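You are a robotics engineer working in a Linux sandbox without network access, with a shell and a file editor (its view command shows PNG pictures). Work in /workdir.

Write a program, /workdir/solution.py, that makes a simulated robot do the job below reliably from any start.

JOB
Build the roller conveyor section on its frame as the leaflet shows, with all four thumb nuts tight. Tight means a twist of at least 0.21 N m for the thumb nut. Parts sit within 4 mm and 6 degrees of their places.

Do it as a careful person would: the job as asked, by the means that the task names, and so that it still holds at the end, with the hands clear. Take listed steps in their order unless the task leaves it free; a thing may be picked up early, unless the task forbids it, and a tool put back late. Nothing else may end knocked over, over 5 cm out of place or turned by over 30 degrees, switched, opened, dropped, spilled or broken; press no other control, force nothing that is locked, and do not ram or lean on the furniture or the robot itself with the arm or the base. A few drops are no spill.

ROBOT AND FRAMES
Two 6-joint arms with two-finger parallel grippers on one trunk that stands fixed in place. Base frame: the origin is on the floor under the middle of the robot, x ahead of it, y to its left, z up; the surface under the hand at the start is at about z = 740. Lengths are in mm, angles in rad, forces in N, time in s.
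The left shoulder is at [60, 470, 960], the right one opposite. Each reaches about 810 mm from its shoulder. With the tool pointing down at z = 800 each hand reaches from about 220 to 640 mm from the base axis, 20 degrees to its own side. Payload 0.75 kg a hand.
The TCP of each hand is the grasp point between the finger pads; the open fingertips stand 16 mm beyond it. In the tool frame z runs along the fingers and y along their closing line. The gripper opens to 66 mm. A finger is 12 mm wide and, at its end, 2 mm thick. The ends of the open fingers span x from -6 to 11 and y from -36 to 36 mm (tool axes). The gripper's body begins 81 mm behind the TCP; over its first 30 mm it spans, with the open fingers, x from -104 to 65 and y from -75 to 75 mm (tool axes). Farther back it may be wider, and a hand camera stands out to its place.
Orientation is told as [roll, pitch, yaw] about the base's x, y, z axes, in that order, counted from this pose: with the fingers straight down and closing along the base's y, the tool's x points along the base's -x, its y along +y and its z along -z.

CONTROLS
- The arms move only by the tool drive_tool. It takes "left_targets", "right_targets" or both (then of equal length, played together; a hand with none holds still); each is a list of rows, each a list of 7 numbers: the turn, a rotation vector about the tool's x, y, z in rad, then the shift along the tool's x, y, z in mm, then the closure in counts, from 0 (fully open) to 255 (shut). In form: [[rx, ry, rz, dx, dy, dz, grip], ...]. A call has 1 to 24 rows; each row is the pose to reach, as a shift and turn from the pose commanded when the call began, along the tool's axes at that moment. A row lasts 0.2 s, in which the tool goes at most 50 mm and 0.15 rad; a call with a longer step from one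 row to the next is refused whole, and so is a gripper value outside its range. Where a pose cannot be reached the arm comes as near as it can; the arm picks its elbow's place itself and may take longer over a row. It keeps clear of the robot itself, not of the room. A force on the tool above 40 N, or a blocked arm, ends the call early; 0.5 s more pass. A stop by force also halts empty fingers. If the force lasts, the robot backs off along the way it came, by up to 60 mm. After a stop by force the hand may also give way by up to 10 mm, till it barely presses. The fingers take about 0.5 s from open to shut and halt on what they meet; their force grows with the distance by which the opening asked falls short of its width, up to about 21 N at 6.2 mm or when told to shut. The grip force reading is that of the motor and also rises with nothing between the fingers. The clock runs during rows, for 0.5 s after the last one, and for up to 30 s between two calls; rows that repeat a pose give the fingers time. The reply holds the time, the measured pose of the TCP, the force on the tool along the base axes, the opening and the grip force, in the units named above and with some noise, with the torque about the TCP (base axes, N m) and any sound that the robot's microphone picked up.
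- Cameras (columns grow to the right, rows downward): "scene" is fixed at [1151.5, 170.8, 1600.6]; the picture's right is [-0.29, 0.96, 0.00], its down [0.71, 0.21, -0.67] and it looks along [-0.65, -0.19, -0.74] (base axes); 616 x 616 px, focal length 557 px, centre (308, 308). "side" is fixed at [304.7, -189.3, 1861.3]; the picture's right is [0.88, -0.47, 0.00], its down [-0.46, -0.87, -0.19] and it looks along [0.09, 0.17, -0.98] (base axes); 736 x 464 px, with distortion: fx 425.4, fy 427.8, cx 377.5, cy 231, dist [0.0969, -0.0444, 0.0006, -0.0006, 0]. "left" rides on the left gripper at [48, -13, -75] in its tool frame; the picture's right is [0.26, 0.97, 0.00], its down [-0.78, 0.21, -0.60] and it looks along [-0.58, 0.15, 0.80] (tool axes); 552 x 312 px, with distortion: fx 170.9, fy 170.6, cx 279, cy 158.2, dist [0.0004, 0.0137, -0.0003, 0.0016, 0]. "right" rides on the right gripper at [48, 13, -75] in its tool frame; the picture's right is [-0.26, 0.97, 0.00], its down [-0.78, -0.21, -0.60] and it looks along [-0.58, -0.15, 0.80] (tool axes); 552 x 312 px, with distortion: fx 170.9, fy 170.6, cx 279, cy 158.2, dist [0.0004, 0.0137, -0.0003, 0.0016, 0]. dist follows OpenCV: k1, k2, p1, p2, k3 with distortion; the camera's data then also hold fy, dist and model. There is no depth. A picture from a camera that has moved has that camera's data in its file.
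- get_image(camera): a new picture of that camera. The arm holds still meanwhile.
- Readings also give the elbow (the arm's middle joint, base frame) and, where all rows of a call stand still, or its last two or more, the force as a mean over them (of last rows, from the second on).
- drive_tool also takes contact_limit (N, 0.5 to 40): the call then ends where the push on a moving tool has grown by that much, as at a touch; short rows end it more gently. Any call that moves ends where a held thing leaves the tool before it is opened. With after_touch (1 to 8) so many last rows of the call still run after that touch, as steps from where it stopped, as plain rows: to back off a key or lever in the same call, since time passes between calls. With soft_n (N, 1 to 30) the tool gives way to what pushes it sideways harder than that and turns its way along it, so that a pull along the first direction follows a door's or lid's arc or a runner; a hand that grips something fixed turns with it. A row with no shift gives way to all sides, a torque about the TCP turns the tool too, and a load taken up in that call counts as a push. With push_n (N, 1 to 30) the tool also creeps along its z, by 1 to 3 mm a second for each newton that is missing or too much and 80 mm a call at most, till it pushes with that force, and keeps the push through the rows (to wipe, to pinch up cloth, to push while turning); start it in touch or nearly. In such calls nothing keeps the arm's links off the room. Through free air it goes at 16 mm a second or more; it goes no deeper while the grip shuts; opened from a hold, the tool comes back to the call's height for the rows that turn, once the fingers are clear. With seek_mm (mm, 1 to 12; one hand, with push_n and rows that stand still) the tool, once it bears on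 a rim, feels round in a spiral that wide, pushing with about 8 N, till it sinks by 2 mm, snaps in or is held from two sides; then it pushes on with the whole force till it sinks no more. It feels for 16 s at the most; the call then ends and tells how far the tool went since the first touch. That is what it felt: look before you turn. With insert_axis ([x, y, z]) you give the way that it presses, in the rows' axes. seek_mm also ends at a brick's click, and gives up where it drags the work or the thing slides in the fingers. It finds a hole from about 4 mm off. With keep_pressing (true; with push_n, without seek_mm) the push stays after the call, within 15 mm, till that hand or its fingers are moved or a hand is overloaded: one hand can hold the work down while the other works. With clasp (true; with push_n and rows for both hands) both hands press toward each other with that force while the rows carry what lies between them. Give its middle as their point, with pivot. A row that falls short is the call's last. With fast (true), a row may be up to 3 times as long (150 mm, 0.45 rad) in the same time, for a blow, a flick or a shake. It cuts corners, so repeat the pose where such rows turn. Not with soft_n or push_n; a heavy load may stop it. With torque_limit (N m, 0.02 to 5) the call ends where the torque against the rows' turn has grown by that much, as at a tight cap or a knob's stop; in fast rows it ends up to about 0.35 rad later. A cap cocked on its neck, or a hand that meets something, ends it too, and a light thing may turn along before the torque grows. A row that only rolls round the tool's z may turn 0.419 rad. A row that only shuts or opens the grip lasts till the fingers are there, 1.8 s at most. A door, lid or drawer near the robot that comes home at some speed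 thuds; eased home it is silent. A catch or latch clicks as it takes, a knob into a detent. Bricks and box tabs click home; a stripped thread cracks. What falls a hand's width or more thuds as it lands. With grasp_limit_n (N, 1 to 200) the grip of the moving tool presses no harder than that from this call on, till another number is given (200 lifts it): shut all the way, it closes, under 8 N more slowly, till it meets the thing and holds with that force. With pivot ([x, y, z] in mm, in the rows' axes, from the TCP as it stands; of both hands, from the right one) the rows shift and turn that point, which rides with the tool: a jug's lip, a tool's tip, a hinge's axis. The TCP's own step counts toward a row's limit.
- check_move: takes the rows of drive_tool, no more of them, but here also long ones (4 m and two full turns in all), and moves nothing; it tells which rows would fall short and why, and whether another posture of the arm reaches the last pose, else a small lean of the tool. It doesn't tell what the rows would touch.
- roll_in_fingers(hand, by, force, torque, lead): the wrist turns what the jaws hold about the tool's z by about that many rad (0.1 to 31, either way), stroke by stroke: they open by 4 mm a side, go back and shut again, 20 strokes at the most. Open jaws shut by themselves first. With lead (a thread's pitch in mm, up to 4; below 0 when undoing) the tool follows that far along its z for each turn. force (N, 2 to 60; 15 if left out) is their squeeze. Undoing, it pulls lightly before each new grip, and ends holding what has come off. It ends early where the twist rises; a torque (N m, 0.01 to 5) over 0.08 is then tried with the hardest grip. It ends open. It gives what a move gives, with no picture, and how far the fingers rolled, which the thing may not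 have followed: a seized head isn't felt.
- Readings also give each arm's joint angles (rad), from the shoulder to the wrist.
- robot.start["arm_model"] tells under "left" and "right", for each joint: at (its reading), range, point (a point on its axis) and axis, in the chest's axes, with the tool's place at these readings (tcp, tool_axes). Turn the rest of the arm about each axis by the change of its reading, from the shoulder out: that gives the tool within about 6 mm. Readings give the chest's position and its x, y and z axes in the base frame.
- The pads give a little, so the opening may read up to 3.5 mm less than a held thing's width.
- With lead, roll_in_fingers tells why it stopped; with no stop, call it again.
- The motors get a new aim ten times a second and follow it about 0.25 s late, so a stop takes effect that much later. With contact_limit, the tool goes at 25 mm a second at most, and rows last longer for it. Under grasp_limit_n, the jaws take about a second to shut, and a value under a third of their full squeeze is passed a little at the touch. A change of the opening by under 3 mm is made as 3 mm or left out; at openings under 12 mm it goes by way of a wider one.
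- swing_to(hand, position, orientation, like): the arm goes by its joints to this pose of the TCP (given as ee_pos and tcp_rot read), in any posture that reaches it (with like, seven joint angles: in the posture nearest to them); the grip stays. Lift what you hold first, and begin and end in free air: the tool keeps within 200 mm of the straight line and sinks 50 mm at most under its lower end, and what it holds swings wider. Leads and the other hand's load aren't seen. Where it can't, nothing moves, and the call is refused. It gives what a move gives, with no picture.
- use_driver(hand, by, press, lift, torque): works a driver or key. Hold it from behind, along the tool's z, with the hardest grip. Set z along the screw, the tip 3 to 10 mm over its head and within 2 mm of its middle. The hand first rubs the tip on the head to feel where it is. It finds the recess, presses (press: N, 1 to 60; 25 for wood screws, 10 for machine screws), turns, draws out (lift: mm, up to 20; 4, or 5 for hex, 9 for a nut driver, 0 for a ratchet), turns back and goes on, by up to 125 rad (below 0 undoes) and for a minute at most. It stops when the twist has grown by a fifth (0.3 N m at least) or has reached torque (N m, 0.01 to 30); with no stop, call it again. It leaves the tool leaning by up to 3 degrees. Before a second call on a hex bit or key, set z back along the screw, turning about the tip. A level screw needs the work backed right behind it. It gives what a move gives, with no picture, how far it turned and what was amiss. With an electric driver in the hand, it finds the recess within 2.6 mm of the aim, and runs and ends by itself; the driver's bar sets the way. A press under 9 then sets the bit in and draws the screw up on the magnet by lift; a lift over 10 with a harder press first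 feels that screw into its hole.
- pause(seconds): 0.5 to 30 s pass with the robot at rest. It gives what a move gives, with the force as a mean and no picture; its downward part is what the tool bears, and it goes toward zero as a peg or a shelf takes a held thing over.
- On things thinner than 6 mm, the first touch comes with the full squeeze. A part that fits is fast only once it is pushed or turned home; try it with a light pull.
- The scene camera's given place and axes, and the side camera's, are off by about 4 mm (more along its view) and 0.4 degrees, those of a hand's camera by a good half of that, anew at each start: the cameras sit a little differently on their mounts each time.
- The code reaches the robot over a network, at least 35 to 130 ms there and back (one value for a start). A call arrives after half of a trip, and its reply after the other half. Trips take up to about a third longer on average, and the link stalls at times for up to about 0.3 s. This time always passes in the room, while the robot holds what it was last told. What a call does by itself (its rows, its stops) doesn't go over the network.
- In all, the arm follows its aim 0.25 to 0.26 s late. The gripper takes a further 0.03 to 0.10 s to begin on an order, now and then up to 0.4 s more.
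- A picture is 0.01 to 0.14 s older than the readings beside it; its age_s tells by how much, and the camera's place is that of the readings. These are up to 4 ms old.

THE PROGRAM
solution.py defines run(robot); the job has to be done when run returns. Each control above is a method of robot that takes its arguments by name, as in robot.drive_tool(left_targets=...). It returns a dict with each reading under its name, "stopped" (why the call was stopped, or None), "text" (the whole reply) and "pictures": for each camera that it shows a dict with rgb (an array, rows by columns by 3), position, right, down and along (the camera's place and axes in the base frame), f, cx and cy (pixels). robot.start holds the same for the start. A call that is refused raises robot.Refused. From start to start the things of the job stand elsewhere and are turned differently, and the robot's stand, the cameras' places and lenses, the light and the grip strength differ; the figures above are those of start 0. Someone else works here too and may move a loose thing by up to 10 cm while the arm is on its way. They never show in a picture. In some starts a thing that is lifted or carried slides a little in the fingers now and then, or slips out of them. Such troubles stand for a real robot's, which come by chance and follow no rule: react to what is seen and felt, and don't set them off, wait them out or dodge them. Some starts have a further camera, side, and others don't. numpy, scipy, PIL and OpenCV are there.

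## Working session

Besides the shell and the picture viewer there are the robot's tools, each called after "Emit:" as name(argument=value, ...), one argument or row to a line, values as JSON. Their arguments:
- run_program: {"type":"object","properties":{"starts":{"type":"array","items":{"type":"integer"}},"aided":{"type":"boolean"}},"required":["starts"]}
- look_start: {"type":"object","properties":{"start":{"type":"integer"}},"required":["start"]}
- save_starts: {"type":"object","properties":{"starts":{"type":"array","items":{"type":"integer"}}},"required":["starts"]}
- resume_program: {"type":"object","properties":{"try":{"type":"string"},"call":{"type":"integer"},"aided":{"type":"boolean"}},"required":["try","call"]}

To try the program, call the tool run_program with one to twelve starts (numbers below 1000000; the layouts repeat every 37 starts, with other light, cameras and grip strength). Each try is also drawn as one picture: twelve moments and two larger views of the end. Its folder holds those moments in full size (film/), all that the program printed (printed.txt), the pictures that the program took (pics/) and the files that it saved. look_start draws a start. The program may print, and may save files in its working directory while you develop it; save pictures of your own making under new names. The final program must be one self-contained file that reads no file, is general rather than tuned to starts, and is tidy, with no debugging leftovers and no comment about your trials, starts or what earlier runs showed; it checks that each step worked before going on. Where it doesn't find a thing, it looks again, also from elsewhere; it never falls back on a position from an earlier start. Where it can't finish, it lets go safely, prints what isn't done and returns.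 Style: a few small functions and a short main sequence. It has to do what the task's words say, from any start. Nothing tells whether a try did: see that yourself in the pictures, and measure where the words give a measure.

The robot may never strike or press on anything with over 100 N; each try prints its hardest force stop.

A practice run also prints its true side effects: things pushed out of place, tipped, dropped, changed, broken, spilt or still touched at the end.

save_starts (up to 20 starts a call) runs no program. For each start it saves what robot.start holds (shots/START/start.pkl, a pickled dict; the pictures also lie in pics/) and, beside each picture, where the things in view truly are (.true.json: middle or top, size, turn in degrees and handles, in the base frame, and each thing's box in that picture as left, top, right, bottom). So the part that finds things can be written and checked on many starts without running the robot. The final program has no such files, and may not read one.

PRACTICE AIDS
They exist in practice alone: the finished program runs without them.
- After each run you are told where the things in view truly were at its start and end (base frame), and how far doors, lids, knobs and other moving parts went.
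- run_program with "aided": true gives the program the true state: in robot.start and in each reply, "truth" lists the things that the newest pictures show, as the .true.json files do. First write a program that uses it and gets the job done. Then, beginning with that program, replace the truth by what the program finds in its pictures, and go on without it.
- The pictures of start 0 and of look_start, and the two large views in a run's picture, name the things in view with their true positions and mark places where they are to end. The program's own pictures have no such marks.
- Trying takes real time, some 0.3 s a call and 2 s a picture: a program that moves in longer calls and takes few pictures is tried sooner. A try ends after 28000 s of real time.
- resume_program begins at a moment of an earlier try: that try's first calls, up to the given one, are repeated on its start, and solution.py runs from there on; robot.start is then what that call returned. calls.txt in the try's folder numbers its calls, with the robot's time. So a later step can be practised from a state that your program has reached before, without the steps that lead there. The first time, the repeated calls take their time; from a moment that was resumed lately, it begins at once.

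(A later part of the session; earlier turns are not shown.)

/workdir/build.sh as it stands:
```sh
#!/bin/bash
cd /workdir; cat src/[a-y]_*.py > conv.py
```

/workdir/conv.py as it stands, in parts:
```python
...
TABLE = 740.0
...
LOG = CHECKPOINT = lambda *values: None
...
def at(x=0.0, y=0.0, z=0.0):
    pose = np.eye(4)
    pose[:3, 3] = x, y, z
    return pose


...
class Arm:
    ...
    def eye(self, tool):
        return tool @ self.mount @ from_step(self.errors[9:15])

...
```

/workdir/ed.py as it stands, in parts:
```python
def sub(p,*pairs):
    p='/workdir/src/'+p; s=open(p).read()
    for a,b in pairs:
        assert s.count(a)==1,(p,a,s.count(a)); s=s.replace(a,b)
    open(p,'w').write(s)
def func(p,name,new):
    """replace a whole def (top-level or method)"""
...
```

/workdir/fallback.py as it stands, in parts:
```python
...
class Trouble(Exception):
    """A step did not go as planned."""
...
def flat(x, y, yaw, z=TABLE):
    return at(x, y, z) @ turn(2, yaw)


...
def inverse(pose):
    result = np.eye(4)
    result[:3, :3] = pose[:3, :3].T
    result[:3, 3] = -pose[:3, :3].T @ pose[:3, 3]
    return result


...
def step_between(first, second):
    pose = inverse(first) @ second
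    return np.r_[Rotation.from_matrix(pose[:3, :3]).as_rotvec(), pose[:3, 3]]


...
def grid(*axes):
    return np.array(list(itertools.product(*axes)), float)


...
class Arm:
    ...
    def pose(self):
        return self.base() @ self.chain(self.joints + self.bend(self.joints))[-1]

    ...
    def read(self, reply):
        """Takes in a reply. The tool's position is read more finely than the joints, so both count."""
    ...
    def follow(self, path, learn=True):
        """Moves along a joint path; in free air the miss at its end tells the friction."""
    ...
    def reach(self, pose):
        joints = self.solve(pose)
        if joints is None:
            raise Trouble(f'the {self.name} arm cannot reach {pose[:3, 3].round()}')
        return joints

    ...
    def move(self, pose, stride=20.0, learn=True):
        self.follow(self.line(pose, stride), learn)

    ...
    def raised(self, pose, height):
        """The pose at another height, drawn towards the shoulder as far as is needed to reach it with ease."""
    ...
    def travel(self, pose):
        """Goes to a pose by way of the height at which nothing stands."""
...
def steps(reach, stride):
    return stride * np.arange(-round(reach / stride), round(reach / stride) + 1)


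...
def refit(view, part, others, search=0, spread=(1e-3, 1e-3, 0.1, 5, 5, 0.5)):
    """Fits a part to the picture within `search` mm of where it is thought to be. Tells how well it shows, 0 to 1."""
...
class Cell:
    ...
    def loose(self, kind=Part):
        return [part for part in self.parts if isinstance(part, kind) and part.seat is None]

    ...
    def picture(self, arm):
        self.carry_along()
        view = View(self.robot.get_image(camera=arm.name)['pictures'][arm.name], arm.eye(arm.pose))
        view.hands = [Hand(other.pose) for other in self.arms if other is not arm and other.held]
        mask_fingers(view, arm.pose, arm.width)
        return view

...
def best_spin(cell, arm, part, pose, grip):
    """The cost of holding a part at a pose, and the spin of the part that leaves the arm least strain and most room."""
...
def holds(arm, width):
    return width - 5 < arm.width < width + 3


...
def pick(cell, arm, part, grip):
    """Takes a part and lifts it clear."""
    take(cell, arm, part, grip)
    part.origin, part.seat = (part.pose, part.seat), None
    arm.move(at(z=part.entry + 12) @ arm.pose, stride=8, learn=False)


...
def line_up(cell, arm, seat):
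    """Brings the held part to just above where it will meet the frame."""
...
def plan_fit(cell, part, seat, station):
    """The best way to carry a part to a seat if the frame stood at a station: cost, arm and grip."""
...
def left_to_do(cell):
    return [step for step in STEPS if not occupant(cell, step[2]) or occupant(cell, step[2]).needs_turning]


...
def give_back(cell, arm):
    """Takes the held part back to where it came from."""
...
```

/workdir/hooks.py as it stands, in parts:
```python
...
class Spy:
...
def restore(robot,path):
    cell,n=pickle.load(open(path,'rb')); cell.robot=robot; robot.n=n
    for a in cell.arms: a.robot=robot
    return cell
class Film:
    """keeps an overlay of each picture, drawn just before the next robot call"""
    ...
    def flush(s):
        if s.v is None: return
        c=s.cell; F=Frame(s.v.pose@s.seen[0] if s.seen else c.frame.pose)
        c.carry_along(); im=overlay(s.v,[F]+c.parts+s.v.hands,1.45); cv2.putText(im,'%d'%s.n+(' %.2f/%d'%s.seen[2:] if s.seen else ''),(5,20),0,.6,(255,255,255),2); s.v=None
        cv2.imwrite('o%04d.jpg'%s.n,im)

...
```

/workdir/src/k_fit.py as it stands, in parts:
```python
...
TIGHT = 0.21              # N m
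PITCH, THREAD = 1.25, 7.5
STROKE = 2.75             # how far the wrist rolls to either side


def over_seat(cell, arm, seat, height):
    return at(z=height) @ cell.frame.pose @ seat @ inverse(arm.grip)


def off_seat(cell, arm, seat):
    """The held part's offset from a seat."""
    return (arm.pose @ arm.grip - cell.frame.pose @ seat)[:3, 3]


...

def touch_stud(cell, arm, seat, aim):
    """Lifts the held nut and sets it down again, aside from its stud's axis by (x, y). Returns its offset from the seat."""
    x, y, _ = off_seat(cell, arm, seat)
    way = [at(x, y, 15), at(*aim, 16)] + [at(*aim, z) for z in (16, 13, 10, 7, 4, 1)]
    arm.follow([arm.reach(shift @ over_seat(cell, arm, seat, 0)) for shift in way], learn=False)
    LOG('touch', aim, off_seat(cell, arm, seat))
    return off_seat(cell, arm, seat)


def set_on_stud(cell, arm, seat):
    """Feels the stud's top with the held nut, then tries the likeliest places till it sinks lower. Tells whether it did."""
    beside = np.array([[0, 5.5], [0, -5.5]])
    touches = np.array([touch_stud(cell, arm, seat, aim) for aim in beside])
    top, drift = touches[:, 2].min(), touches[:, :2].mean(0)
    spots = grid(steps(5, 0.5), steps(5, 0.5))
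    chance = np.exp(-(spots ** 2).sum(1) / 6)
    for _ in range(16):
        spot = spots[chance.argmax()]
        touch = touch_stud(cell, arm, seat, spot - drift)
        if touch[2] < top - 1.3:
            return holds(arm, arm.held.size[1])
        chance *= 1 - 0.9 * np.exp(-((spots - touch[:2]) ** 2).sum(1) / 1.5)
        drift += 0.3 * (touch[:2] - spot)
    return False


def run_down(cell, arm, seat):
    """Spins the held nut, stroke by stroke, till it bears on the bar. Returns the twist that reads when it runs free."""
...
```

```bash
cd /workdir; cat ed.py; python3 - <<'EOF'
from ed import *
sub('k_fit.py',("PITCH, THREAD = 1.25, 7.5\n","PITCH, THREAD = 1.25, 7.5\nON_STUD = 8.7             # how far above its seat a nut reads when it is pressed on the top of its stud\n"))
func('k_fit.py','touch_stud','''def touch_stud(cell, arm, seat, aim):
    """Lifts the held nut and sets it down again, aside from its stud's axis by (x, y). Returns its offset from the seat."""
    x, y, z = off_seat(cell, arm, seat)
    way = [at(x, y, max(z, 15)), at(*aim, max(z, 16))] + [at(*aim, z) for z in (16, 13, 10, 7, 4, 2)]
    arm.follow([arm.reach(shift @ over_seat(cell, arm, seat, 0)) for shift in way], learn=False)
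    LOG('touch', aim, off_seat(cell, arm, seat))
    return off_seat(cell, arm, seat)


def gauge_nut(cell, arm, seat, aim):
    """The camera tells in which direction the held nut is, and a touch on the stud how far. Returns how the touch strayed."""
    touch, nut = touch_stud(cell, arm, seat, aim), arm.pose @ arm.grip
    sight = (nut @ at(z=7.5) - arm.eye(arm.pose))[:3, 3]
    arm.grip = inverse(arm.pose) @ at(*sight / sight[2] * (ON_STUD - touch[2])) @ nut
    return touch[:2] - aim


def check_square(cell, arm):
    """Makes sure that the nut stands upright between the fingers, and lifts it off its stud if it does not."""
    nut = arm.held
    quality = refit(cell.picture(arm), nut, [], 3, (0.01, 0.15, 1e-3, 3, 1, 1.5))
    LOG('square', '%.2f' % quality, step_between(arm.pose @ arm.grip, nut.pose))
    if quality < 0.2 or nut.pose[2, 2] < np.cos(0.17):
        nut.seat = None
        arm.move(at(z=25) @ arm.pose, stride=5, learn=False)
        raise Trouble('the thumb nut is cocked')
''')
func('k_fit.py','set_on_stud','''def set_on_stud(cell, arm, seat):
    """Feels the stud's top with the held nut, then tries the likeliest places till it sinks lower. Tells whether it did."""
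    drift = np.mean([gauge_nut(cell, arm, seat, aside * arm.pose[:2, 1]) for aside in (5.5, -5.5)], 0)
    spots, top = grid(steps(5, 0.5), steps(5, 0.5)), ON_STUD
    chance = np.exp(-(spots ** 2).sum(1) / 6)
    for _ in range(16):
        spot = spots[chance.argmax()]
        touch = touch_stud(cell, arm, seat, spot - drift)
        if abs(touch[2] - top) > 1.3:
            return touch[2] < top and holds(arm, arm.held.size[1])
        chance *= 1 - 0.9 * np.exp(-((spots - touch[:2]) ** 2).sum(1) / 1.5)
        drift += 0.3 * (touch[:2] - spot)
        top += 0.3 * (touch[2] - top)
    return False
''')
EOF
./build.sh; cat exp2.py | head -50
```

```text
def sub(p,*pairs):
    p='/workdir/src/'+p; s=open(p).read()
    for a,b in pairs:
        assert s.count(a)==1,(p,a,s.count(a)); s=s.replace(a,b)
    open(p,'w').write(s)
def func(p,name,new):
    """replace a whole def (top-level or method)"""
    import re
    p='/workdir/src/'+p; L=open(p).read().split('\n')
    i=[k for k,l in enumerate(L) if re.match(r'\s*def %s\('%name,l)]; assert len(i)==1,(name,i); i=i[0]
    ind=len(L[i])-len(L[i].lstrip()); j=i+1
    while j<len(L) and (not L[j].strip() or len(L[j])-len(L[j].lstrip())>ind): j+=1
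    while not L[j-1].strip(): j-=1
    if not new:
        while j<len(L)-1 and not L[j].strip(): j+=1
    L[i:j]=new.strip('\n').split('\n') if new else []
    open(p,'w').write('\n'.join(L))
from hooks import *
def true(robot,name,near):
    return min([t for t in robot.truth if t['name']==name],key=lambda t:np.linalg.norm(np.array(t['centre'])-near))
def run(robot):
    robot=Spy(robot); log=open('log.txt','w'); robot.log=lambda *a: None
    cell=restore(robot,'/workdir/runs/038_start39/s609.pkl')
    kind,_,seat,_=left_to_do(cell)[0]
    part=min(cell.loose(Nut),key=lambda p:p.place[1])
    cost,arm,grip=plan_fit(cell,part,seat,cell.frame.pose)
    pick(cell,arm,part,grip)
    spin = best_spin(cell, arm, part, cell.frame.pose @ seat, arm.grip)[1]; seat=seat@spin
    arm.travel(arm.raised(over_seat(cell, arm, seat, 0), TABLE + seat[2, 3] + part.pinch + part.entry + 45))
    line_up(cell,arm,seat)
    def state():
        n=true(robot,'thumb nut',arm.pose[:3,3]); f=true(robot,'conveyor frame',0)
        F=flat(*f['centre'][:2],np.radians(f['yaw']+90))
        d=np.array(n['centre'])-(F@seat)[:3,3]; m=(arm.pose@arm.grip-cell.frame.pose@seat)[:3,3]
        return 'true %s tilt %s felt %s Fz %.0f'%(d.round(1),n['tilt'],m.round(1),robot.last[arm.name+'_wrist_force'][2])
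    print(true(robot,'thumb nut',arm.pose[:3,3]),true(robot,'conveyor frame',0))
    rng=np.random.default_rng(0)
    for r in (0,0,1,1,1.5,1.5,2,2,2.5,2.5,3,3,3.5,3.5):
        a=rng.uniform(0,6.28); s=at(r*np.cos(a),r*np.sin(a))@seat
        arm.settle(over_seat(cell,arm,s,18),0.7); print('r',r,state())
        arm.move(over_seat(cell,arm,s,3),stride=2,learn=False); print('   down',state())
        th=np.linspace(0,5*np.pi,21); rad=np.r_[np.linspace(0.7,3.5,21)]
        arm.follow([arm.reach(over_seat(cell,arm,at(q*np.cos(t),q*np.sin(t))@s,3)) for q,t in zip(rad,th)]+[arm.reach(over_seat(cell,arm,s,3))],learn=False)
        print('   spiral',state())
        arm.move(at(z=14)@arm.pose,stride=3,learn=False)
```

```bash
cd /workdir; ls runs/040_start44/*.pkl runs/040_start46/*.pkl | tr '\n' ' '; cat > exp3.py <<'EOF'
from hooks import *
def true(robot,name,near):
    return min([t for t in robot.truth if t['name']==name],key=lambda t:np.linalg.norm(np.array(t['centre'])-near))
def run(robot):
    robot=Spy(robot); robot.log=lambda *a: None
    cell=restore(robot,'/workdir/runs/040_start44/s717.pkl'); film=Film(robot)
    kind,_,seat0,_=left_to_do(cell)[0]
    part=min(cell.loose(Nut),key=lambda p:np.linalg.norm(p.place-cell.frame.place))
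    for trial in range(2):
        cost,arm,grip=plan_fit(cell,part,seat0,cell.frame.pose)
        pick(cell,arm,part,grip)
        spin = best_spin(cell, arm, part, cell.frame.pose @ seat0, arm.grip)[1]; seat=seat0@spin
        arm.travel(arm.raised(over_seat(cell, arm, seat, 0), TABLE + seat[2, 3] + part.pinch + part.entry + 45))
        line_up(cell,arm,seat)
        def state():
            q=refit(cell.picture(arm), part, [], 3, (0.01, 0.15, 1e-3, 3, 1, 1.5)); d0=step_between(arm.pose@arm.grip,part.pose)
            n=true(robot,'thumb nut',arm.pose[:3,3]); f=true(robot,'conveyor frame',0)
            F=flat(*f['centre'][:2],np.radians(f['yaw']+90))
            d=np.array(n['centre'])-(F@seat)[:3,3]; m=off_seat(cell,arm,seat)
            return 'true %s tilt %s felt %s Fz %.0f | q %.2f tilt %.1f %s'%(d.round(1),n['tilt'],m.round(1),robot.last[arm.name+'_wrist_force'][2],q,np.degrees(d0[1]),d0[3:].round(1))
        print('line',state())
        for a in (5.5,-5.5): print('gauge',gauge_nut(cell,arm,seat,a*arm.pose[:2,1]),state())
        k=(1,-1)[trial]
        for r in (2.5,2.5,3.5,3.5,5,5,7,7,9,9,11,11,11):
            touch_stud(cell,arm,seat,k*r*arm.pose[:2,0]); print('r',k*r,state())
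            if true(robot,'thumb nut',arm.pose[:3,3])['tilt']>30: break
        arm.move(at(z=25)@arm.pose,stride=5,learn=False)
        give_back(cell,arm); cell.picture(arm); print('back',true(robot,'thumb nut',arm.pose[:3,3]),part.place)
    film.flush()
EOF
```

```text
runs/040_start44/s201.pkl runs/040_start44/s229.pkl runs/040_start44/s257.pkl runs/040_start44/s287.pkl runs/040_start44/s318.pkl runs/040_start44/s347.pkl runs/040_start44/s380.pkl runs/040_start44/s408.pkl runs/040_start44/s471.pkl runs/040_start44/s595.pkl runs/040_start44/s61.pkl runs/040_start44/s628.pkl runs/040_start44/s717.pkl runs/040_start46/s1036.pkl runs/040_start46/s1071.pkl runs/040_start46/s201.pkl runs/040_start46/s229.pkl runs/040_start46/s261.pkl runs/040_start46/s290.pkl runs/040_start46/s322.pkl runs/040_start46/s350.pkl runs/040_start46/s386.pkl runs/040_start46/s418.pkl runs/040_start46/s486.pkl runs/040_start46/s575.pkl runs/040_start46/s61.pkl runs/040_start46/s670.pkl runs/040_start46/s761.pkl runs/040_start46/s926.pkl 
```

Emit:
resume_program(
  try="040_start44",
  call=717,
  aided=true,
)

```text
start 44: the program ran to its end; ended at 1369 s after 123 calls; force stops 0; side effects: none; picture: runs/043_start44/film.png
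truly, at the start (base frame, mm): steel roller middle [393.0, 295.0, 761.0], turned 0.0 degrees; steel roller middle [501.0, 295.0, 761.0], turned 180.0 degrees; steel roller middle [549.0, 295.0, 761.0], turned 0.0 degrees; brake roller middle [445.0, 295.0, 761.0], turned 0.0 degrees; steel roller middle [653.0, 295.0, 761.0], turned 0.0 degrees; brake roller middle [601.0, 295.0, 761.0], turned 0.0 degrees; end stop middle [570.0, -365.0, 789.0], turned -90.0 degrees; guide bar middle [561.0, -214.0, 748.0], turned 2.0 degrees; guide bar middle [498.0, -303.0, 748.0], turned 2.0 degrees; thumb nut middle [403.0, -142.0, 748.0], turned 174.0 degrees; thumb nut middle [340.0, 151.0, 748.0], turned -41.0 degrees; thumb nut middle [405.0, 64.0, 748.0], turned 120.0 degrees; thumb nut middle [357.0, -23.0, 748.0], turned -174.0 degrees; conveyor frame middle [550.0, 0.0, 777.0], turned -90.0 degrees
truly, at the end (base frame, mm): steel roller middle [382.0, -60.0, 780.0], turned 91.0 degrees; steel roller middle [383.0, -10.0, 780.0], turned -89.0 degrees; steel roller middle [383.0, -160.0, 780.0], turned 91.0 degrees; brake roller middle [384.0, -211.0, 780.0], turned 91.0 degrees; steel roller middle [382.0, 41.0, 780.0], turned -89.0 degrees; brake roller middle [382.0, -110.0, 780.0], turned 91.0 degrees; end stop middle [384.0, -247.0, 791.0], turned -89.0 degrees; guide bar middle [294.0, -96.0, 796.0], turned -90.0 degrees; guide bar middle [471.0, -93.0, 796.0], turned -90.0 degrees; thumb nut middle [294.0, -206.0, 812.0], turned -152.0 degrees; thumb nut middle [445.0, 441.0, 748.0], turned 15.0 degrees; thumb nut middle [445.0, 529.0, 748.0], turned 151.0 degrees; thumb nut middle [472.0, -204.0, 812.0], turned -161.0 degrees
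0.3]
r 7 true [0.  7.  9.5] tilt 1 felt [1.1 6.  8.6] Fz 18 | q 0.59 tilt 2.3 [-0.1 -0.4 -0.1]
r 9 true [1.  9.  9.5] tilt 1 felt [1.6 8.  8.7] Fz 16 | q 0.61 tilt 2.2 [ 0.1  0.4 -0.4]
r 9 true [0.  9.  9.5] tilt 1 felt [0.6 8.1 8.6] Fz 13 | q 0.59 tilt 2.6 [-0.  -0.3 -0.3]
r 11 true [ 0.  11.   9.5] tilt 4 felt [ 1.1 10.6  7.9] Fz 15 | q 0.54 tilt 1.1 [-0.3 -0.3  0. ]
r 11 true [ 0.  11.   9.5] tilt 4 felt [ 1.  10.7  7.7] Fz 16 | q 0.56 tilt 0.9 [-0.2 -0.3 -0.1]
r 11 true [-2.  11.   9.5] tilt 4 felt [-0.6 10.7  7.7] Fz 16 | q 0.56 tilt 0.5 [-0.2 -0.3 -0.2]
back {'name': 'thumb nut', 'centre': [446.0, 441.0, 748.0], 'size': [30.0, 30.0, 17.0], 'yaw': 15.0, 'tilt': 0, 'foot_top_z': [740.0, 757.0]} [442.37 441.76 748.48]
line true [-2.   4.  22.5] tilt 1 felt [-0.2  0.2 16.2] Fz -3 | q 0.63 tilt -0.1 [ 0.1  0.  -0.2]
gauge [1.89 0.5 ] true [6.  5.  9.5] tilt 1 felt [6.7 3.6 8.7] Fz 10 | q 0.60 tilt 4.3 [ 0.  -0.1 -0.6]
gauge [ 0.27 -0.72] true [-6.   0.   9.5] tilt 1 felt [-5.2 -0.7  8.7] Fz 13 | q 0.57 tilt 1.9 [ 0.4  0.1 -0.5]
r -2.5 true [-1.  -1.   7.5] tilt 0 felt [ 0.3 -1.8  6.4] Fz 15 | q 0.56 tilt 2.9 [-0.2  0.3 -0.3]
r -2.5 true [-1.  -1.   7.5] tilt 0 felt [ 0.2 -2.3  6.4] Fz 15 | q 0.61 tilt 2.7 [-0.5  0.4 -0.4]
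r -3.5 true [-1.  -1.   7.5] tilt 0 felt [-0.2 -2.6  6.4] Fz 15 | q 0.51 tilt 0.5 [-0.   0.2 -0.5]
r -3.5 true [-1.  -1.   7.5] tilt 0 felt [-0.1 -2.6  6.4] Fz 16 | q 0.48 tilt 0.1 [ 0.   0.2 -0.4]
r -5 true [ 0.  -4.   9.5] tilt 0 felt [ 0.7 -5.3  8.8] Fz 18 | q 0.56 tilt 1.1 [-0.1  0.4 -0.5]
r -5 true [-1.  -5.   9.5] tilt 0 felt [ 0.  -6.   8.6] Fz 18 | q 0.59 tilt 1.6 [-0.1  0.4 -0.6]
r -7 true [-1.  -5.   9.5] tilt 1 felt [ 0.2 -6.7  8.7] Fz 14 | q 0.61 tilt 1.5 [-0.2  0.4 -0.5]
r -7 true [-1.  -6.   9.5] tilt 1 felt [ 0.1 -7.9  8.6] Fz 18 | q 0.60 tilt 4.1 [-0.5 -0.2 -0.6]
r -9 true [-1.  -8.   9.5] tilt 1 felt [ 0.5 -9.5  8.4] Fz 17 | q 0.65 tilt 4.1 [-0.5  0.4 -0.5]
r -9 true [-1.  -8.   9.5] tilt 1 felt [ 0.1 -9.   8.5] Fz 16 | q 0.60 tilt 4.1 [-0.5  0.4 -0.5]
r -11 true [ -1.  -10.    9.5] tilt 1 felt [  0.1 -11.5   8.5] Fz 16 | q 0.56 tilt 1.6 [ 0.  -0.2 -0.6]
r -11 true [  1.  -10.    9.5] tilt 2 felt [  2.1 -11.3   8.4] Fz 18 | q 0.60 tilt 5.6 [-0.5 -0.2 -0.5]
r -11 true [ -1.  -10.    9.5] tilt 2 felt [  0.2 -11.9   8.2] Fz 16 | q 0.62 tilt 3.5 [-0.1  0.4 -0.5]
back {'name': 'thumb nut', 'centre': [445.0, 441.0, 748.0], 'size': [30.0, 30.0, 17.0], 'yaw': 15.0, 'tilt': 0, 'foot_top_z': [740.0, 757.0]} [442.65 442.15 748.46]
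```

```bash
cd /workdir; cat runs/043_start44/printed.txt | cut -c1-170 | head -40; cat solution.py; ls runs | tail -4
```

```text
line true [-2.   4.  22.5] tilt 0 felt [-0.2 -0.1 16.7] Fz -2 | q 0.59 tilt 0.4 [ 0.   0.  -0.1]
gauge [2.26 0.61] true [6.  4.  9.5] tilt 0 felt [7.1 3.4 8.7] Fz 11 | q 0.59 tilt 2.7 [-0.1 -0.3 -0.2]
gauge [ 0.68 -0.55] true [-6.   0.   9.5] tilt 0 felt [-4.8 -0.5  8.7] Fz 15 | q 0.59 tilt 2.4 [ 0.  -0.3 -0.3]
r 2.5 true [1.  3.  9.5] tilt 1 felt [1.6 2.7 8.7] Fz 13 | q 0.57 tilt 2.3 [ 0.   0.4 -0.3]
r 2.5 true [0.  2.  9.5] tilt 1 felt [0.5 1.2 8.8] Fz 15 | q 0.57 tilt 2.7 [-0.1 -0.3 -0.3]
r 3.5 true [2.  4.  9.5] tilt 0 felt [2.9 3.7 8.8] Fz 17 | q 0.57 tilt 2.0 [ 0.   0.4 -0.3]
r 3.5 true [-2.   2.   9.5] tilt 1 felt [-1.3  1.5  8.5] Fz 17 | q 0.60 tilt 2.9 [-0.1 -0.3 -0.2]
r 5 true [2.  6.  9.5] tilt 1 felt [2.4 5.5 8.7] Fz 13 | q 0.57 tilt 3.7 [-0.2 -0.3 -0.3]
r 5 true [-1.   5.   9.5] tilt 1 felt [-0.1  3.7  8.7] Fz 14 | q 0.52 tilt 2.9 [-0.1 -0.3 -0.2]
r 7 true [2.  8.  9.5] tilt 1 felt [3.1 7.  8.8] Fz 16 | q 0.57 tilt 2.9 [-0.1 -0.3 -0.3]
r 7 true [0.  7.  9.5] tilt 1 felt [1.1 6.  8.6] Fz 18 | q 0.59 tilt 2.3 [-0.1 -0.4 -0.1]
r 9 true [1.  9.  9.5] tilt 1 felt [1.6 8.  8.7] Fz 16 | q 0.61 tilt 2.2 [ 0.1  0.4 -0.4]
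r 9 true [0.  9.  9.5] tilt 1 felt [0.6 8.1 8.6] Fz 13 | q 0.59 tilt 2.6 [-0.  -0.3 -0.3]
r 11 true [ 0.  11.   9.5] tilt 4 felt [ 1.1 10.6  7.9] Fz 15 | q 0.54 tilt 1.1 [-0.3 -0.3  0. ]
r 11 true [ 0.  11.   9.5] tilt 4 felt [ 1.  10.7  7.7] Fz 16 | q 0.56 tilt 0.9 [-0.2 -0.3 -0.1]
r 11 true [-2.  11.   9.5] tilt 4 felt [-0.6 10.7  7.7] Fz 16 | q 0.56 tilt 0.5 [-0.2 -0.3 -0.2]
back {'name': 'thumb nut', 'centre': [446.0, 441.0, 748.0], 'size': [30.0, 30.0, 17.0], 'yaw': 15.0, 'tilt': 0, 'foot_top_z': [740.0, 757.0]} [442.37 441.76 748.48]
line true [-2.   4.  22.5] tilt 1 felt [-0.2  0.2 16.2] Fz -3 | q 0.63 tilt -0.1 [ 0.1  0.  -0.2]
gauge [1.89 0.5 ] true [6.  5.  9.5] tilt 1 felt [6.7 3.6 8.7] Fz 10 | q 0.60 tilt 4.3 [ 0.  -0.1 -0.6]
gauge [ 0.27 -0.72] true [-6.   0.   9.5] tilt 1 felt [-5.2 -0.7  8.7] Fz 13 | q 0.57 tilt 1.9 [ 0.4  0.1 -0.5]
r -2.5 true [-1.  -1.   7.5] tilt 0 felt [ 0.3 -1.8  6.4] Fz 15 | q 0.56 tilt 2.9 [-0.2  0.3 -0.3]
r -2.5 true [-1.  -1.   7.5] tilt 0 felt [ 0.2 -2.3  6.4] Fz 15 | q 0.61 tilt 2.7 [-0.5  0.4 -0.4]
r -3.5 true [-1.  -1.   7.5] tilt 0 felt [-0.2 -2.6  6.4] Fz 15 | q 0.51 tilt 0.5 [-0.   0.2 -0.5]
r -3.5 true [-1.  -1.   7.5] tilt 0 felt [-0.1 -2.6  6.4] Fz 16 | q 0.48 tilt 0.1 [ 0.   0.2 -0.4]
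r -5 true [ 0.  -4.   9.5] tilt 0 felt [ 0.7 -5.3  8.8] Fz 18 | q 0.56 tilt 1.1 [-0.1  0.4 -0.5]
r -5 true [-1.  -5.   9.5] tilt 0 felt [ 0.  -6.   8.6] Fz 18 | q 0.59 tilt 1.6 [-0.1  0.4 -0.6]
r -7 true [-1.  -5.   9.5] tilt 1 felt [ 0.2 -6.7  8.7] Fz 14 | q 0.61 tilt 1.5 [-0.2  0.4 -0.5]
r -7 true [-1.  -6.   9.5] tilt 1 felt [ 0.1 -7.9  8.6] Fz 18 | q 0.60 tilt 4.1 [-0.5 -0.2 -0.6]
r -9 true [-1.  -8.   9.5] tilt 1 felt [ 0.5 -9.5  8.4] Fz 17 | q 0.65 tilt 4.1 [-0.5  0.4 -0.5]
r -9 true [-1.  -8.   9.5] tilt 1 felt [ 0.1 -9.   8.5] Fz 16 | q 0.60 tilt 4.1 [-0.5  0.4 -0.5]
r -11 true [ -1.  -10.    9.5] tilt 1 felt [  0.1 -11.5   8.5] Fz 16 | q 0.56 tilt 1.6 [ 0.  -0.2 -0.6]
r -11 true [  1.  -10.    9.5] tilt 2 felt [  2.1 -11.3   8.4] Fz 18 | q 0.60 tilt 5.6 [-0.5 -0.2 -0.5]
r -11 true [ -1.  -10.    9.5] tilt 2 felt [  0.2 -11.9   8.2] Fz 16 | q 0.62 tilt 3.5 [-0.1  0.4 -0.5]
back {'name': 'thumb nut', 'centre': [445.0, 441.0, 748.0], 'size': [30.0, 30.0, 17.0], 'yaw': 15.0, 'tilt': 0, 'foot_top_z': [740.0, 757.0]} [442.65 442.15 748.46]
import sys
sys.path.insert(0,'/workdir')
from exp3 import run
040_start46
041_start48
042_start44
043_start44
```

```bash
cd /workdir; ls runs/040_start44 | grep -v -e '^o0' -e '^s[0-9]' ; awk '$1>=768 && $1<=780' runs/040_start44/forces.txt; cat > exp3.py <<'EOF'
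import numpy as np
def show(r,tag,h='left'):
    p=np.array(r[h+'_ee_pos']); T=r.get('truth') or []
    n=min([t for t in T if t['name']=='thumb nut'],key=lambda t:np.linalg.norm(t['centre']-p)); f=[t for t in T if t['name']=='conveyor frame']
    print(tag,'p',p,'F',r[h+'_wrist_force'],'w',r[h+'_gripper_width'],'q6',r[h+'_joint angles'][6],'nut',n['centre'],n['yaw'],n['tilt'],'frame',[(t['centre'],t['yaw']) for t in f])
def run(robot):
    show(robot.start,'start')
    for k in range(7): show(robot.drive_tool(left_targets=[[0,0,0.365,0,0,0,255]]),k)
    show(robot.drive_tool(left_targets=[[0,0,0,0,0,-4,255]]*2),'relax')
    show(robot.drive_tool(left_targets=[[0,0,0,0,0,0,108]]*3),'open')
    show(robot.pause(seconds=1),'pause')
EOF
```

```text
calls.txt
film
film.png
forces.txt
log.txt
pics
printed.txt
solution.py
768 drive l 9 p [289.  19. 831.] F [ 0. -2. 12.] M [ 0.2  0.2 -0. ] w 27.9 q [ 1.12  0.66  1.36 -0.04  1.1  -0.16]
769 drive l 9 p [284.   7. 831.] F [ 0.  2. 10.] M [0.3 0.2 0. ] w 27.9 q [ 1.13  0.69  1.31 -0.03  1.12 -0.15]
770 drive l 9 p [289.  15. 829.] F [-0. -2.  8.] M [0.2 0.1 0. ] w 27.9 q [ 1.12  0.68  1.34 -0.04  1.11 -0.16]
771 drive l 7 p [290.  13. 829.] F [ 1. -1.  6.] M [-0.2 -0.1 -0. ] w 27.9 q [ 1.12  0.67  1.34 -0.04  1.1  -2.74]
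772 drive l 2 p [290.  14. 829.] F [ 1. -3. -1.] M [ 0.3  0.  -0. ] w 27.9 q [ 1.12  0.67  1.34 -0.04  1.1  -2.74]
773 drive l 3 p [290.  13. 829.] F [ 1. -3. -1.] M [ 0.2 -0.  -0. ] w 38.1 q [ 1.12  0.67  1.34 -0.04  1.1  -2.74]
774 drive l 14 p [287.  12. 830.] F [-0. -3. -1.] M [0.1 0.2 0.1] w 38.3 q [ 1.12  0.67  1.34 -0.03  1.1   2.74]
775 drive l 2 p [288.   9. 831.] F [-5. 12.  0.] M [-0.2  0.   0. ] w 38.1 q [ 1.12  0.69  1.31 -0.04  1.12  2.74]
776 drive l 2 p [287.  10. 828.] F [ 1. -3.  3.] M [0.2 0.  0. ] w 38.1 q [ 1.12  0.69  1.32 -0.03  1.11  2.74]
777 drive l 2 p [288.  10. 829.] F [-6. 12. -0.] M [-0.3  0.   0. ] w 38.1 q [ 1.12  0.69  1.31 -0.04  1.12  2.74]
778 drive l 3 p [288.   9. 830.] F [ 3. -8.  2.] M [ 0.3  0.1 -0. ] w 28.4 q [ 1.12  0.69  1.31 -0.03  1.12  2.74]
779 drive l 14 p [289.  10. 830.] F [-0.  2.  0.] M [-0.2 -0.1 -0. ] w 28.4 q [ 1.12  0.69  1.31 -0.04  1.12 -2.74]
780 drive l 2 p [289.  10. 830.] F [ 1. -3. -0.] M [ 0.2  0.  -0. ] w 28.4 q [ 1.12  0.69  1.31 -0.04  1.12 -2.74]
```

Emit:
resume_program(
  try="040_start44",
  call=770,
  aided=true,
)

```text
start 44: the program ran to its end; ended at 1311 s after 10 calls; force stops 0; side effects: lane nut1 is still touched; picture: runs/044_start44/film.png
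truly, at the start (base frame, mm): steel roller middle [393.0, 295.0, 761.0], turned 0.0 degrees; steel roller middle [501.0, 295.0, 761.0], turned 180.0 degrees; steel roller middle [549.0, 295.0, 761.0], turned 0.0 degrees; brake roller middle [445.0, 295.0, 761.0], turned 0.0 degrees; steel roller middle [653.0, 295.0, 761.0], turned 0.0 degrees; brake roller middle [601.0, 295.0, 761.0], turned 0.0 degrees; end stop middle [570.0, -365.0, 789.0], turned -90.0 degrees; guide bar middle [561.0, -214.0, 748.0], turned 2.0 degrees; guide bar middle [498.0, -303.0, 748.0], turned 2.0 degrees; thumb nut middle [403.0, -142.0, 748.0], turned 174.0 degrees; thumb nut middle [340.0, 151.0, 748.0], turned -41.0 degrees; thumb nut middle [405.0, 64.0, 748.0], turned 120.0 degrees; thumb nut middle [357.0, -23.0, 748.0], turned -174.0 degrees; conveyor frame middle [550.0, 0.0, 777.0], turned -90.0 degrees
truly, at the end (base frame, mm): steel roller middle [381.0, -58.0, 780.0], turned 90.0 degrees; steel roller middle [382.0, -7.0, 780.0], turned -89.0 degrees; steel roller middle [381.0, -158.0, 780.0], turned 90.0 degrees; brake roller middle [383.0, -208.0, 780.0], turned 90.0 degrees; steel roller middle [382.0, 43.0, 780.0], turned -90.0 degrees; brake roller middle [380.0, -107.0, 780.0], turned 90.0 degrees; end stop middle [382.0, -244.0, 791.0], turned -90.0 degrees; guide bar middle [293.0, -93.0, 796.0], turned -90.0 degrees; guide bar middle [470.0, -91.0, 796.0], turned -90.0 degrees; thumb nut middle [292.0, -203.0, 812.0], turned -152.0 degrees; thumb nut middle [293.0, 23.0, 820.0], turned 147.0 degrees; thumb nut middle [445.0, 529.0, 748.0], turned 151.0 degrees; thumb nut middle [470.0, -202.0, 812.0], turned -161.0 degrees; conveyor frame middle [381.0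, -93.0, 777.0], turned -90.0 degrees
start p [288.8  14.8 830.9] F [-0.6, -0.9, 10.5] w 28.6 q6 -0.159 nut [291.0, 21.0, 822.0] -68.0 0 frame [([381.0, -93.0, 777.0], -90.0)]
0 p [289.9  13.5 830.9] F [2.9, -6.7, 12.3] w 28.6 q6 -0.51 nut [293.0, 20.0, 822.0] -88.0 1 frame [([381.0, -93.0, 777.0], -90.0)]
1 p [290.1  13.2 831. ] F [-0.4, 0.7, 7.5] w 28.6 q6 -0.878 nut [293.0, 19.0, 822.0] -109.0 1 frame [([381.0, -93.0, 777.0], -90.0)]
2 p [290.1  13.2 831. ] F [-0.7, 1.0, 6.7] w 28.6 q6 -1.239 nut [293.0, 19.0, 822.0] -130.0 1 frame [([381.0, -93.0, 777.0], -90.0)]
3 p [290.1  13.1 831. ] F [2.4, -3.9, 6.0] w 28.6 q6 -1.607 nut [294.0, 19.0, 822.0] -151.0 1 frame [([381.0, -93.0, 777.0], -90.0)]
4 p [290.2  13.  831. ] F [3.0, -5.9, 10.6] w 28.6 q6 -1.969 nut [294.0, 19.0, 822.0] -172.0 1 frame [([381.0, -93.0, 777.0], -90.0)]
5 p [290.2  13.1 831. ] F [-1.2, 2.3, 5.0] w 28.6 q6 -2.337 nut [294.0, 18.0, 822.0] 167.0 1 frame [([381.0, -93.0, 777.0], -90.0)]
6 p [290.1  13.2 831. ] F [-1.5, 3.7, 5.0] w 28.6 q6 -2.704 nut [293.0, 18.0, 822.0] 146.0 1 frame [([381.0, -93.0, 777.0], -90.0)]
relax p [289.2  14.9 831. ] F [-1.0, 2.7, 2.2] w 28.6 q6 -2.712 nut [293.0, 20.0, 822.0] 146.0 0 frame [([381.0, -93.0, 777.0], -90.0)]
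open p [289.1  15.  830.9] F [2.3, -3.5, 0.6] w 38.5 q6 -2.71 nut [293.0, 23.0, 821.0] 147.0 22 frame [([381.0, -93.0, 777.0], -90.0)]
pause p [289.   15.1 830.8] F [1.9, -3.6, 0.3] w 38.5 q6 -2.71 nut [293.0, 23.0, 820.0] 147.0 23 frame [([381.0, -93.0, 777.0], -90.0)]
```

```bash
cd /workdir/runs; python3 - <<'EOF'
import glob,re,numpy as np
for d in sorted(glob.glob('03[6-9]_*')+glob.glob('040_*')):
    try: L=open(d+'/log.txt').read().split('\n')
    except: continue
    t=None
    for l in L:
        w=l.split()
        if len(w)<3: continue
        v=[np.array(x.split(),float) for x in re.findall(r'\[([^\]]*)\]',l)] if w[1] in('touch','stroke') else 0
        if w[1]=='touch': t=v[1]
        if w[1]=='stroke' and t is not None:
            print(d[4:],w[0],'expected %.2f felt %.2f'%(7.5-float(w[2]),t[2]-v[0][2]),t[:2],v[0][:2]); t=None
EOF
```

```text
start38 581 expected 0.70 felt 1.00 [-0.1  0.4] [-0.2 -0. ]
start38 665 expected 0.75 felt 1.70 [0.3 2.5] [-1.3 -1.3]
start38 742 expected 0.44 felt 1.00 [-0.2 -1.7] [-1.5  1.1]
start38 867 expected 0.36 felt 0.50 [ 0.2 -2.1] [-1.8  0.4]
start39 562 expected 0.70 felt 0.90 [-0.1  2.6] [-1. -2.]
start39 643 expected 0.75 felt 0.90 [-0.6  0.9] [-0.8 -0.5]
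start39 745 expected 0.44 felt 0.60 [-0.1 -1.4] [-1.2  1.1]
start39 872 expected 0.37 felt 0.60 [-0.3 -1. ] [-1.5  0.7]
start42 580 expected 0.66 felt 0.80 [-0.2  1.9] [-0.6 -1.8]
start42 660 expected 0.72 felt 0.90 [-0.3  0.8] [-0.7 -0.9]
start42 749 expected 0.42 felt 0.60 [-1.7  0.9] [-2.8  2.9]
start42 834 expected 0.37 felt 0.70 [-0.2 -1.3] [-0.8  0.2]
start44 499 expected 0.69 felt 0.90 [-3.  -0.2] [-3.3 -3.6]
start44 649 expected 0.75 felt 1.10 [-1.2  1.7] [-2.  -2.1]
start44 771 expected 0.51 felt 0.00 [2.  1.6] [-0.9  4.3]
start45 544 expected 0.68 felt 0.80 [-0.1  1.4] [-0.6 -1.9]
start45 624 expected 0.74 felt 1.10 [-0.2 -0.4] [-0.2 -0.3]
start45 709 expected 0.46 felt 0.40 [-0.  -0.8] [-0.9  0.9]
start45 835 expected 0.39 felt 0.60 [-0.  -2.4] [-2.7  0.8]
start46 510 expected 0.67 felt 0.70 [ 0.5 -0.1] [-0.6 -0.3]
start46 595 expected 0.72 felt 1.30 [-0.2  0.9] [-1.4 -1.2]
start46 693 expected 0.45 felt 0.60 [-0.2 -1.8] [-1.9  1.8]
```

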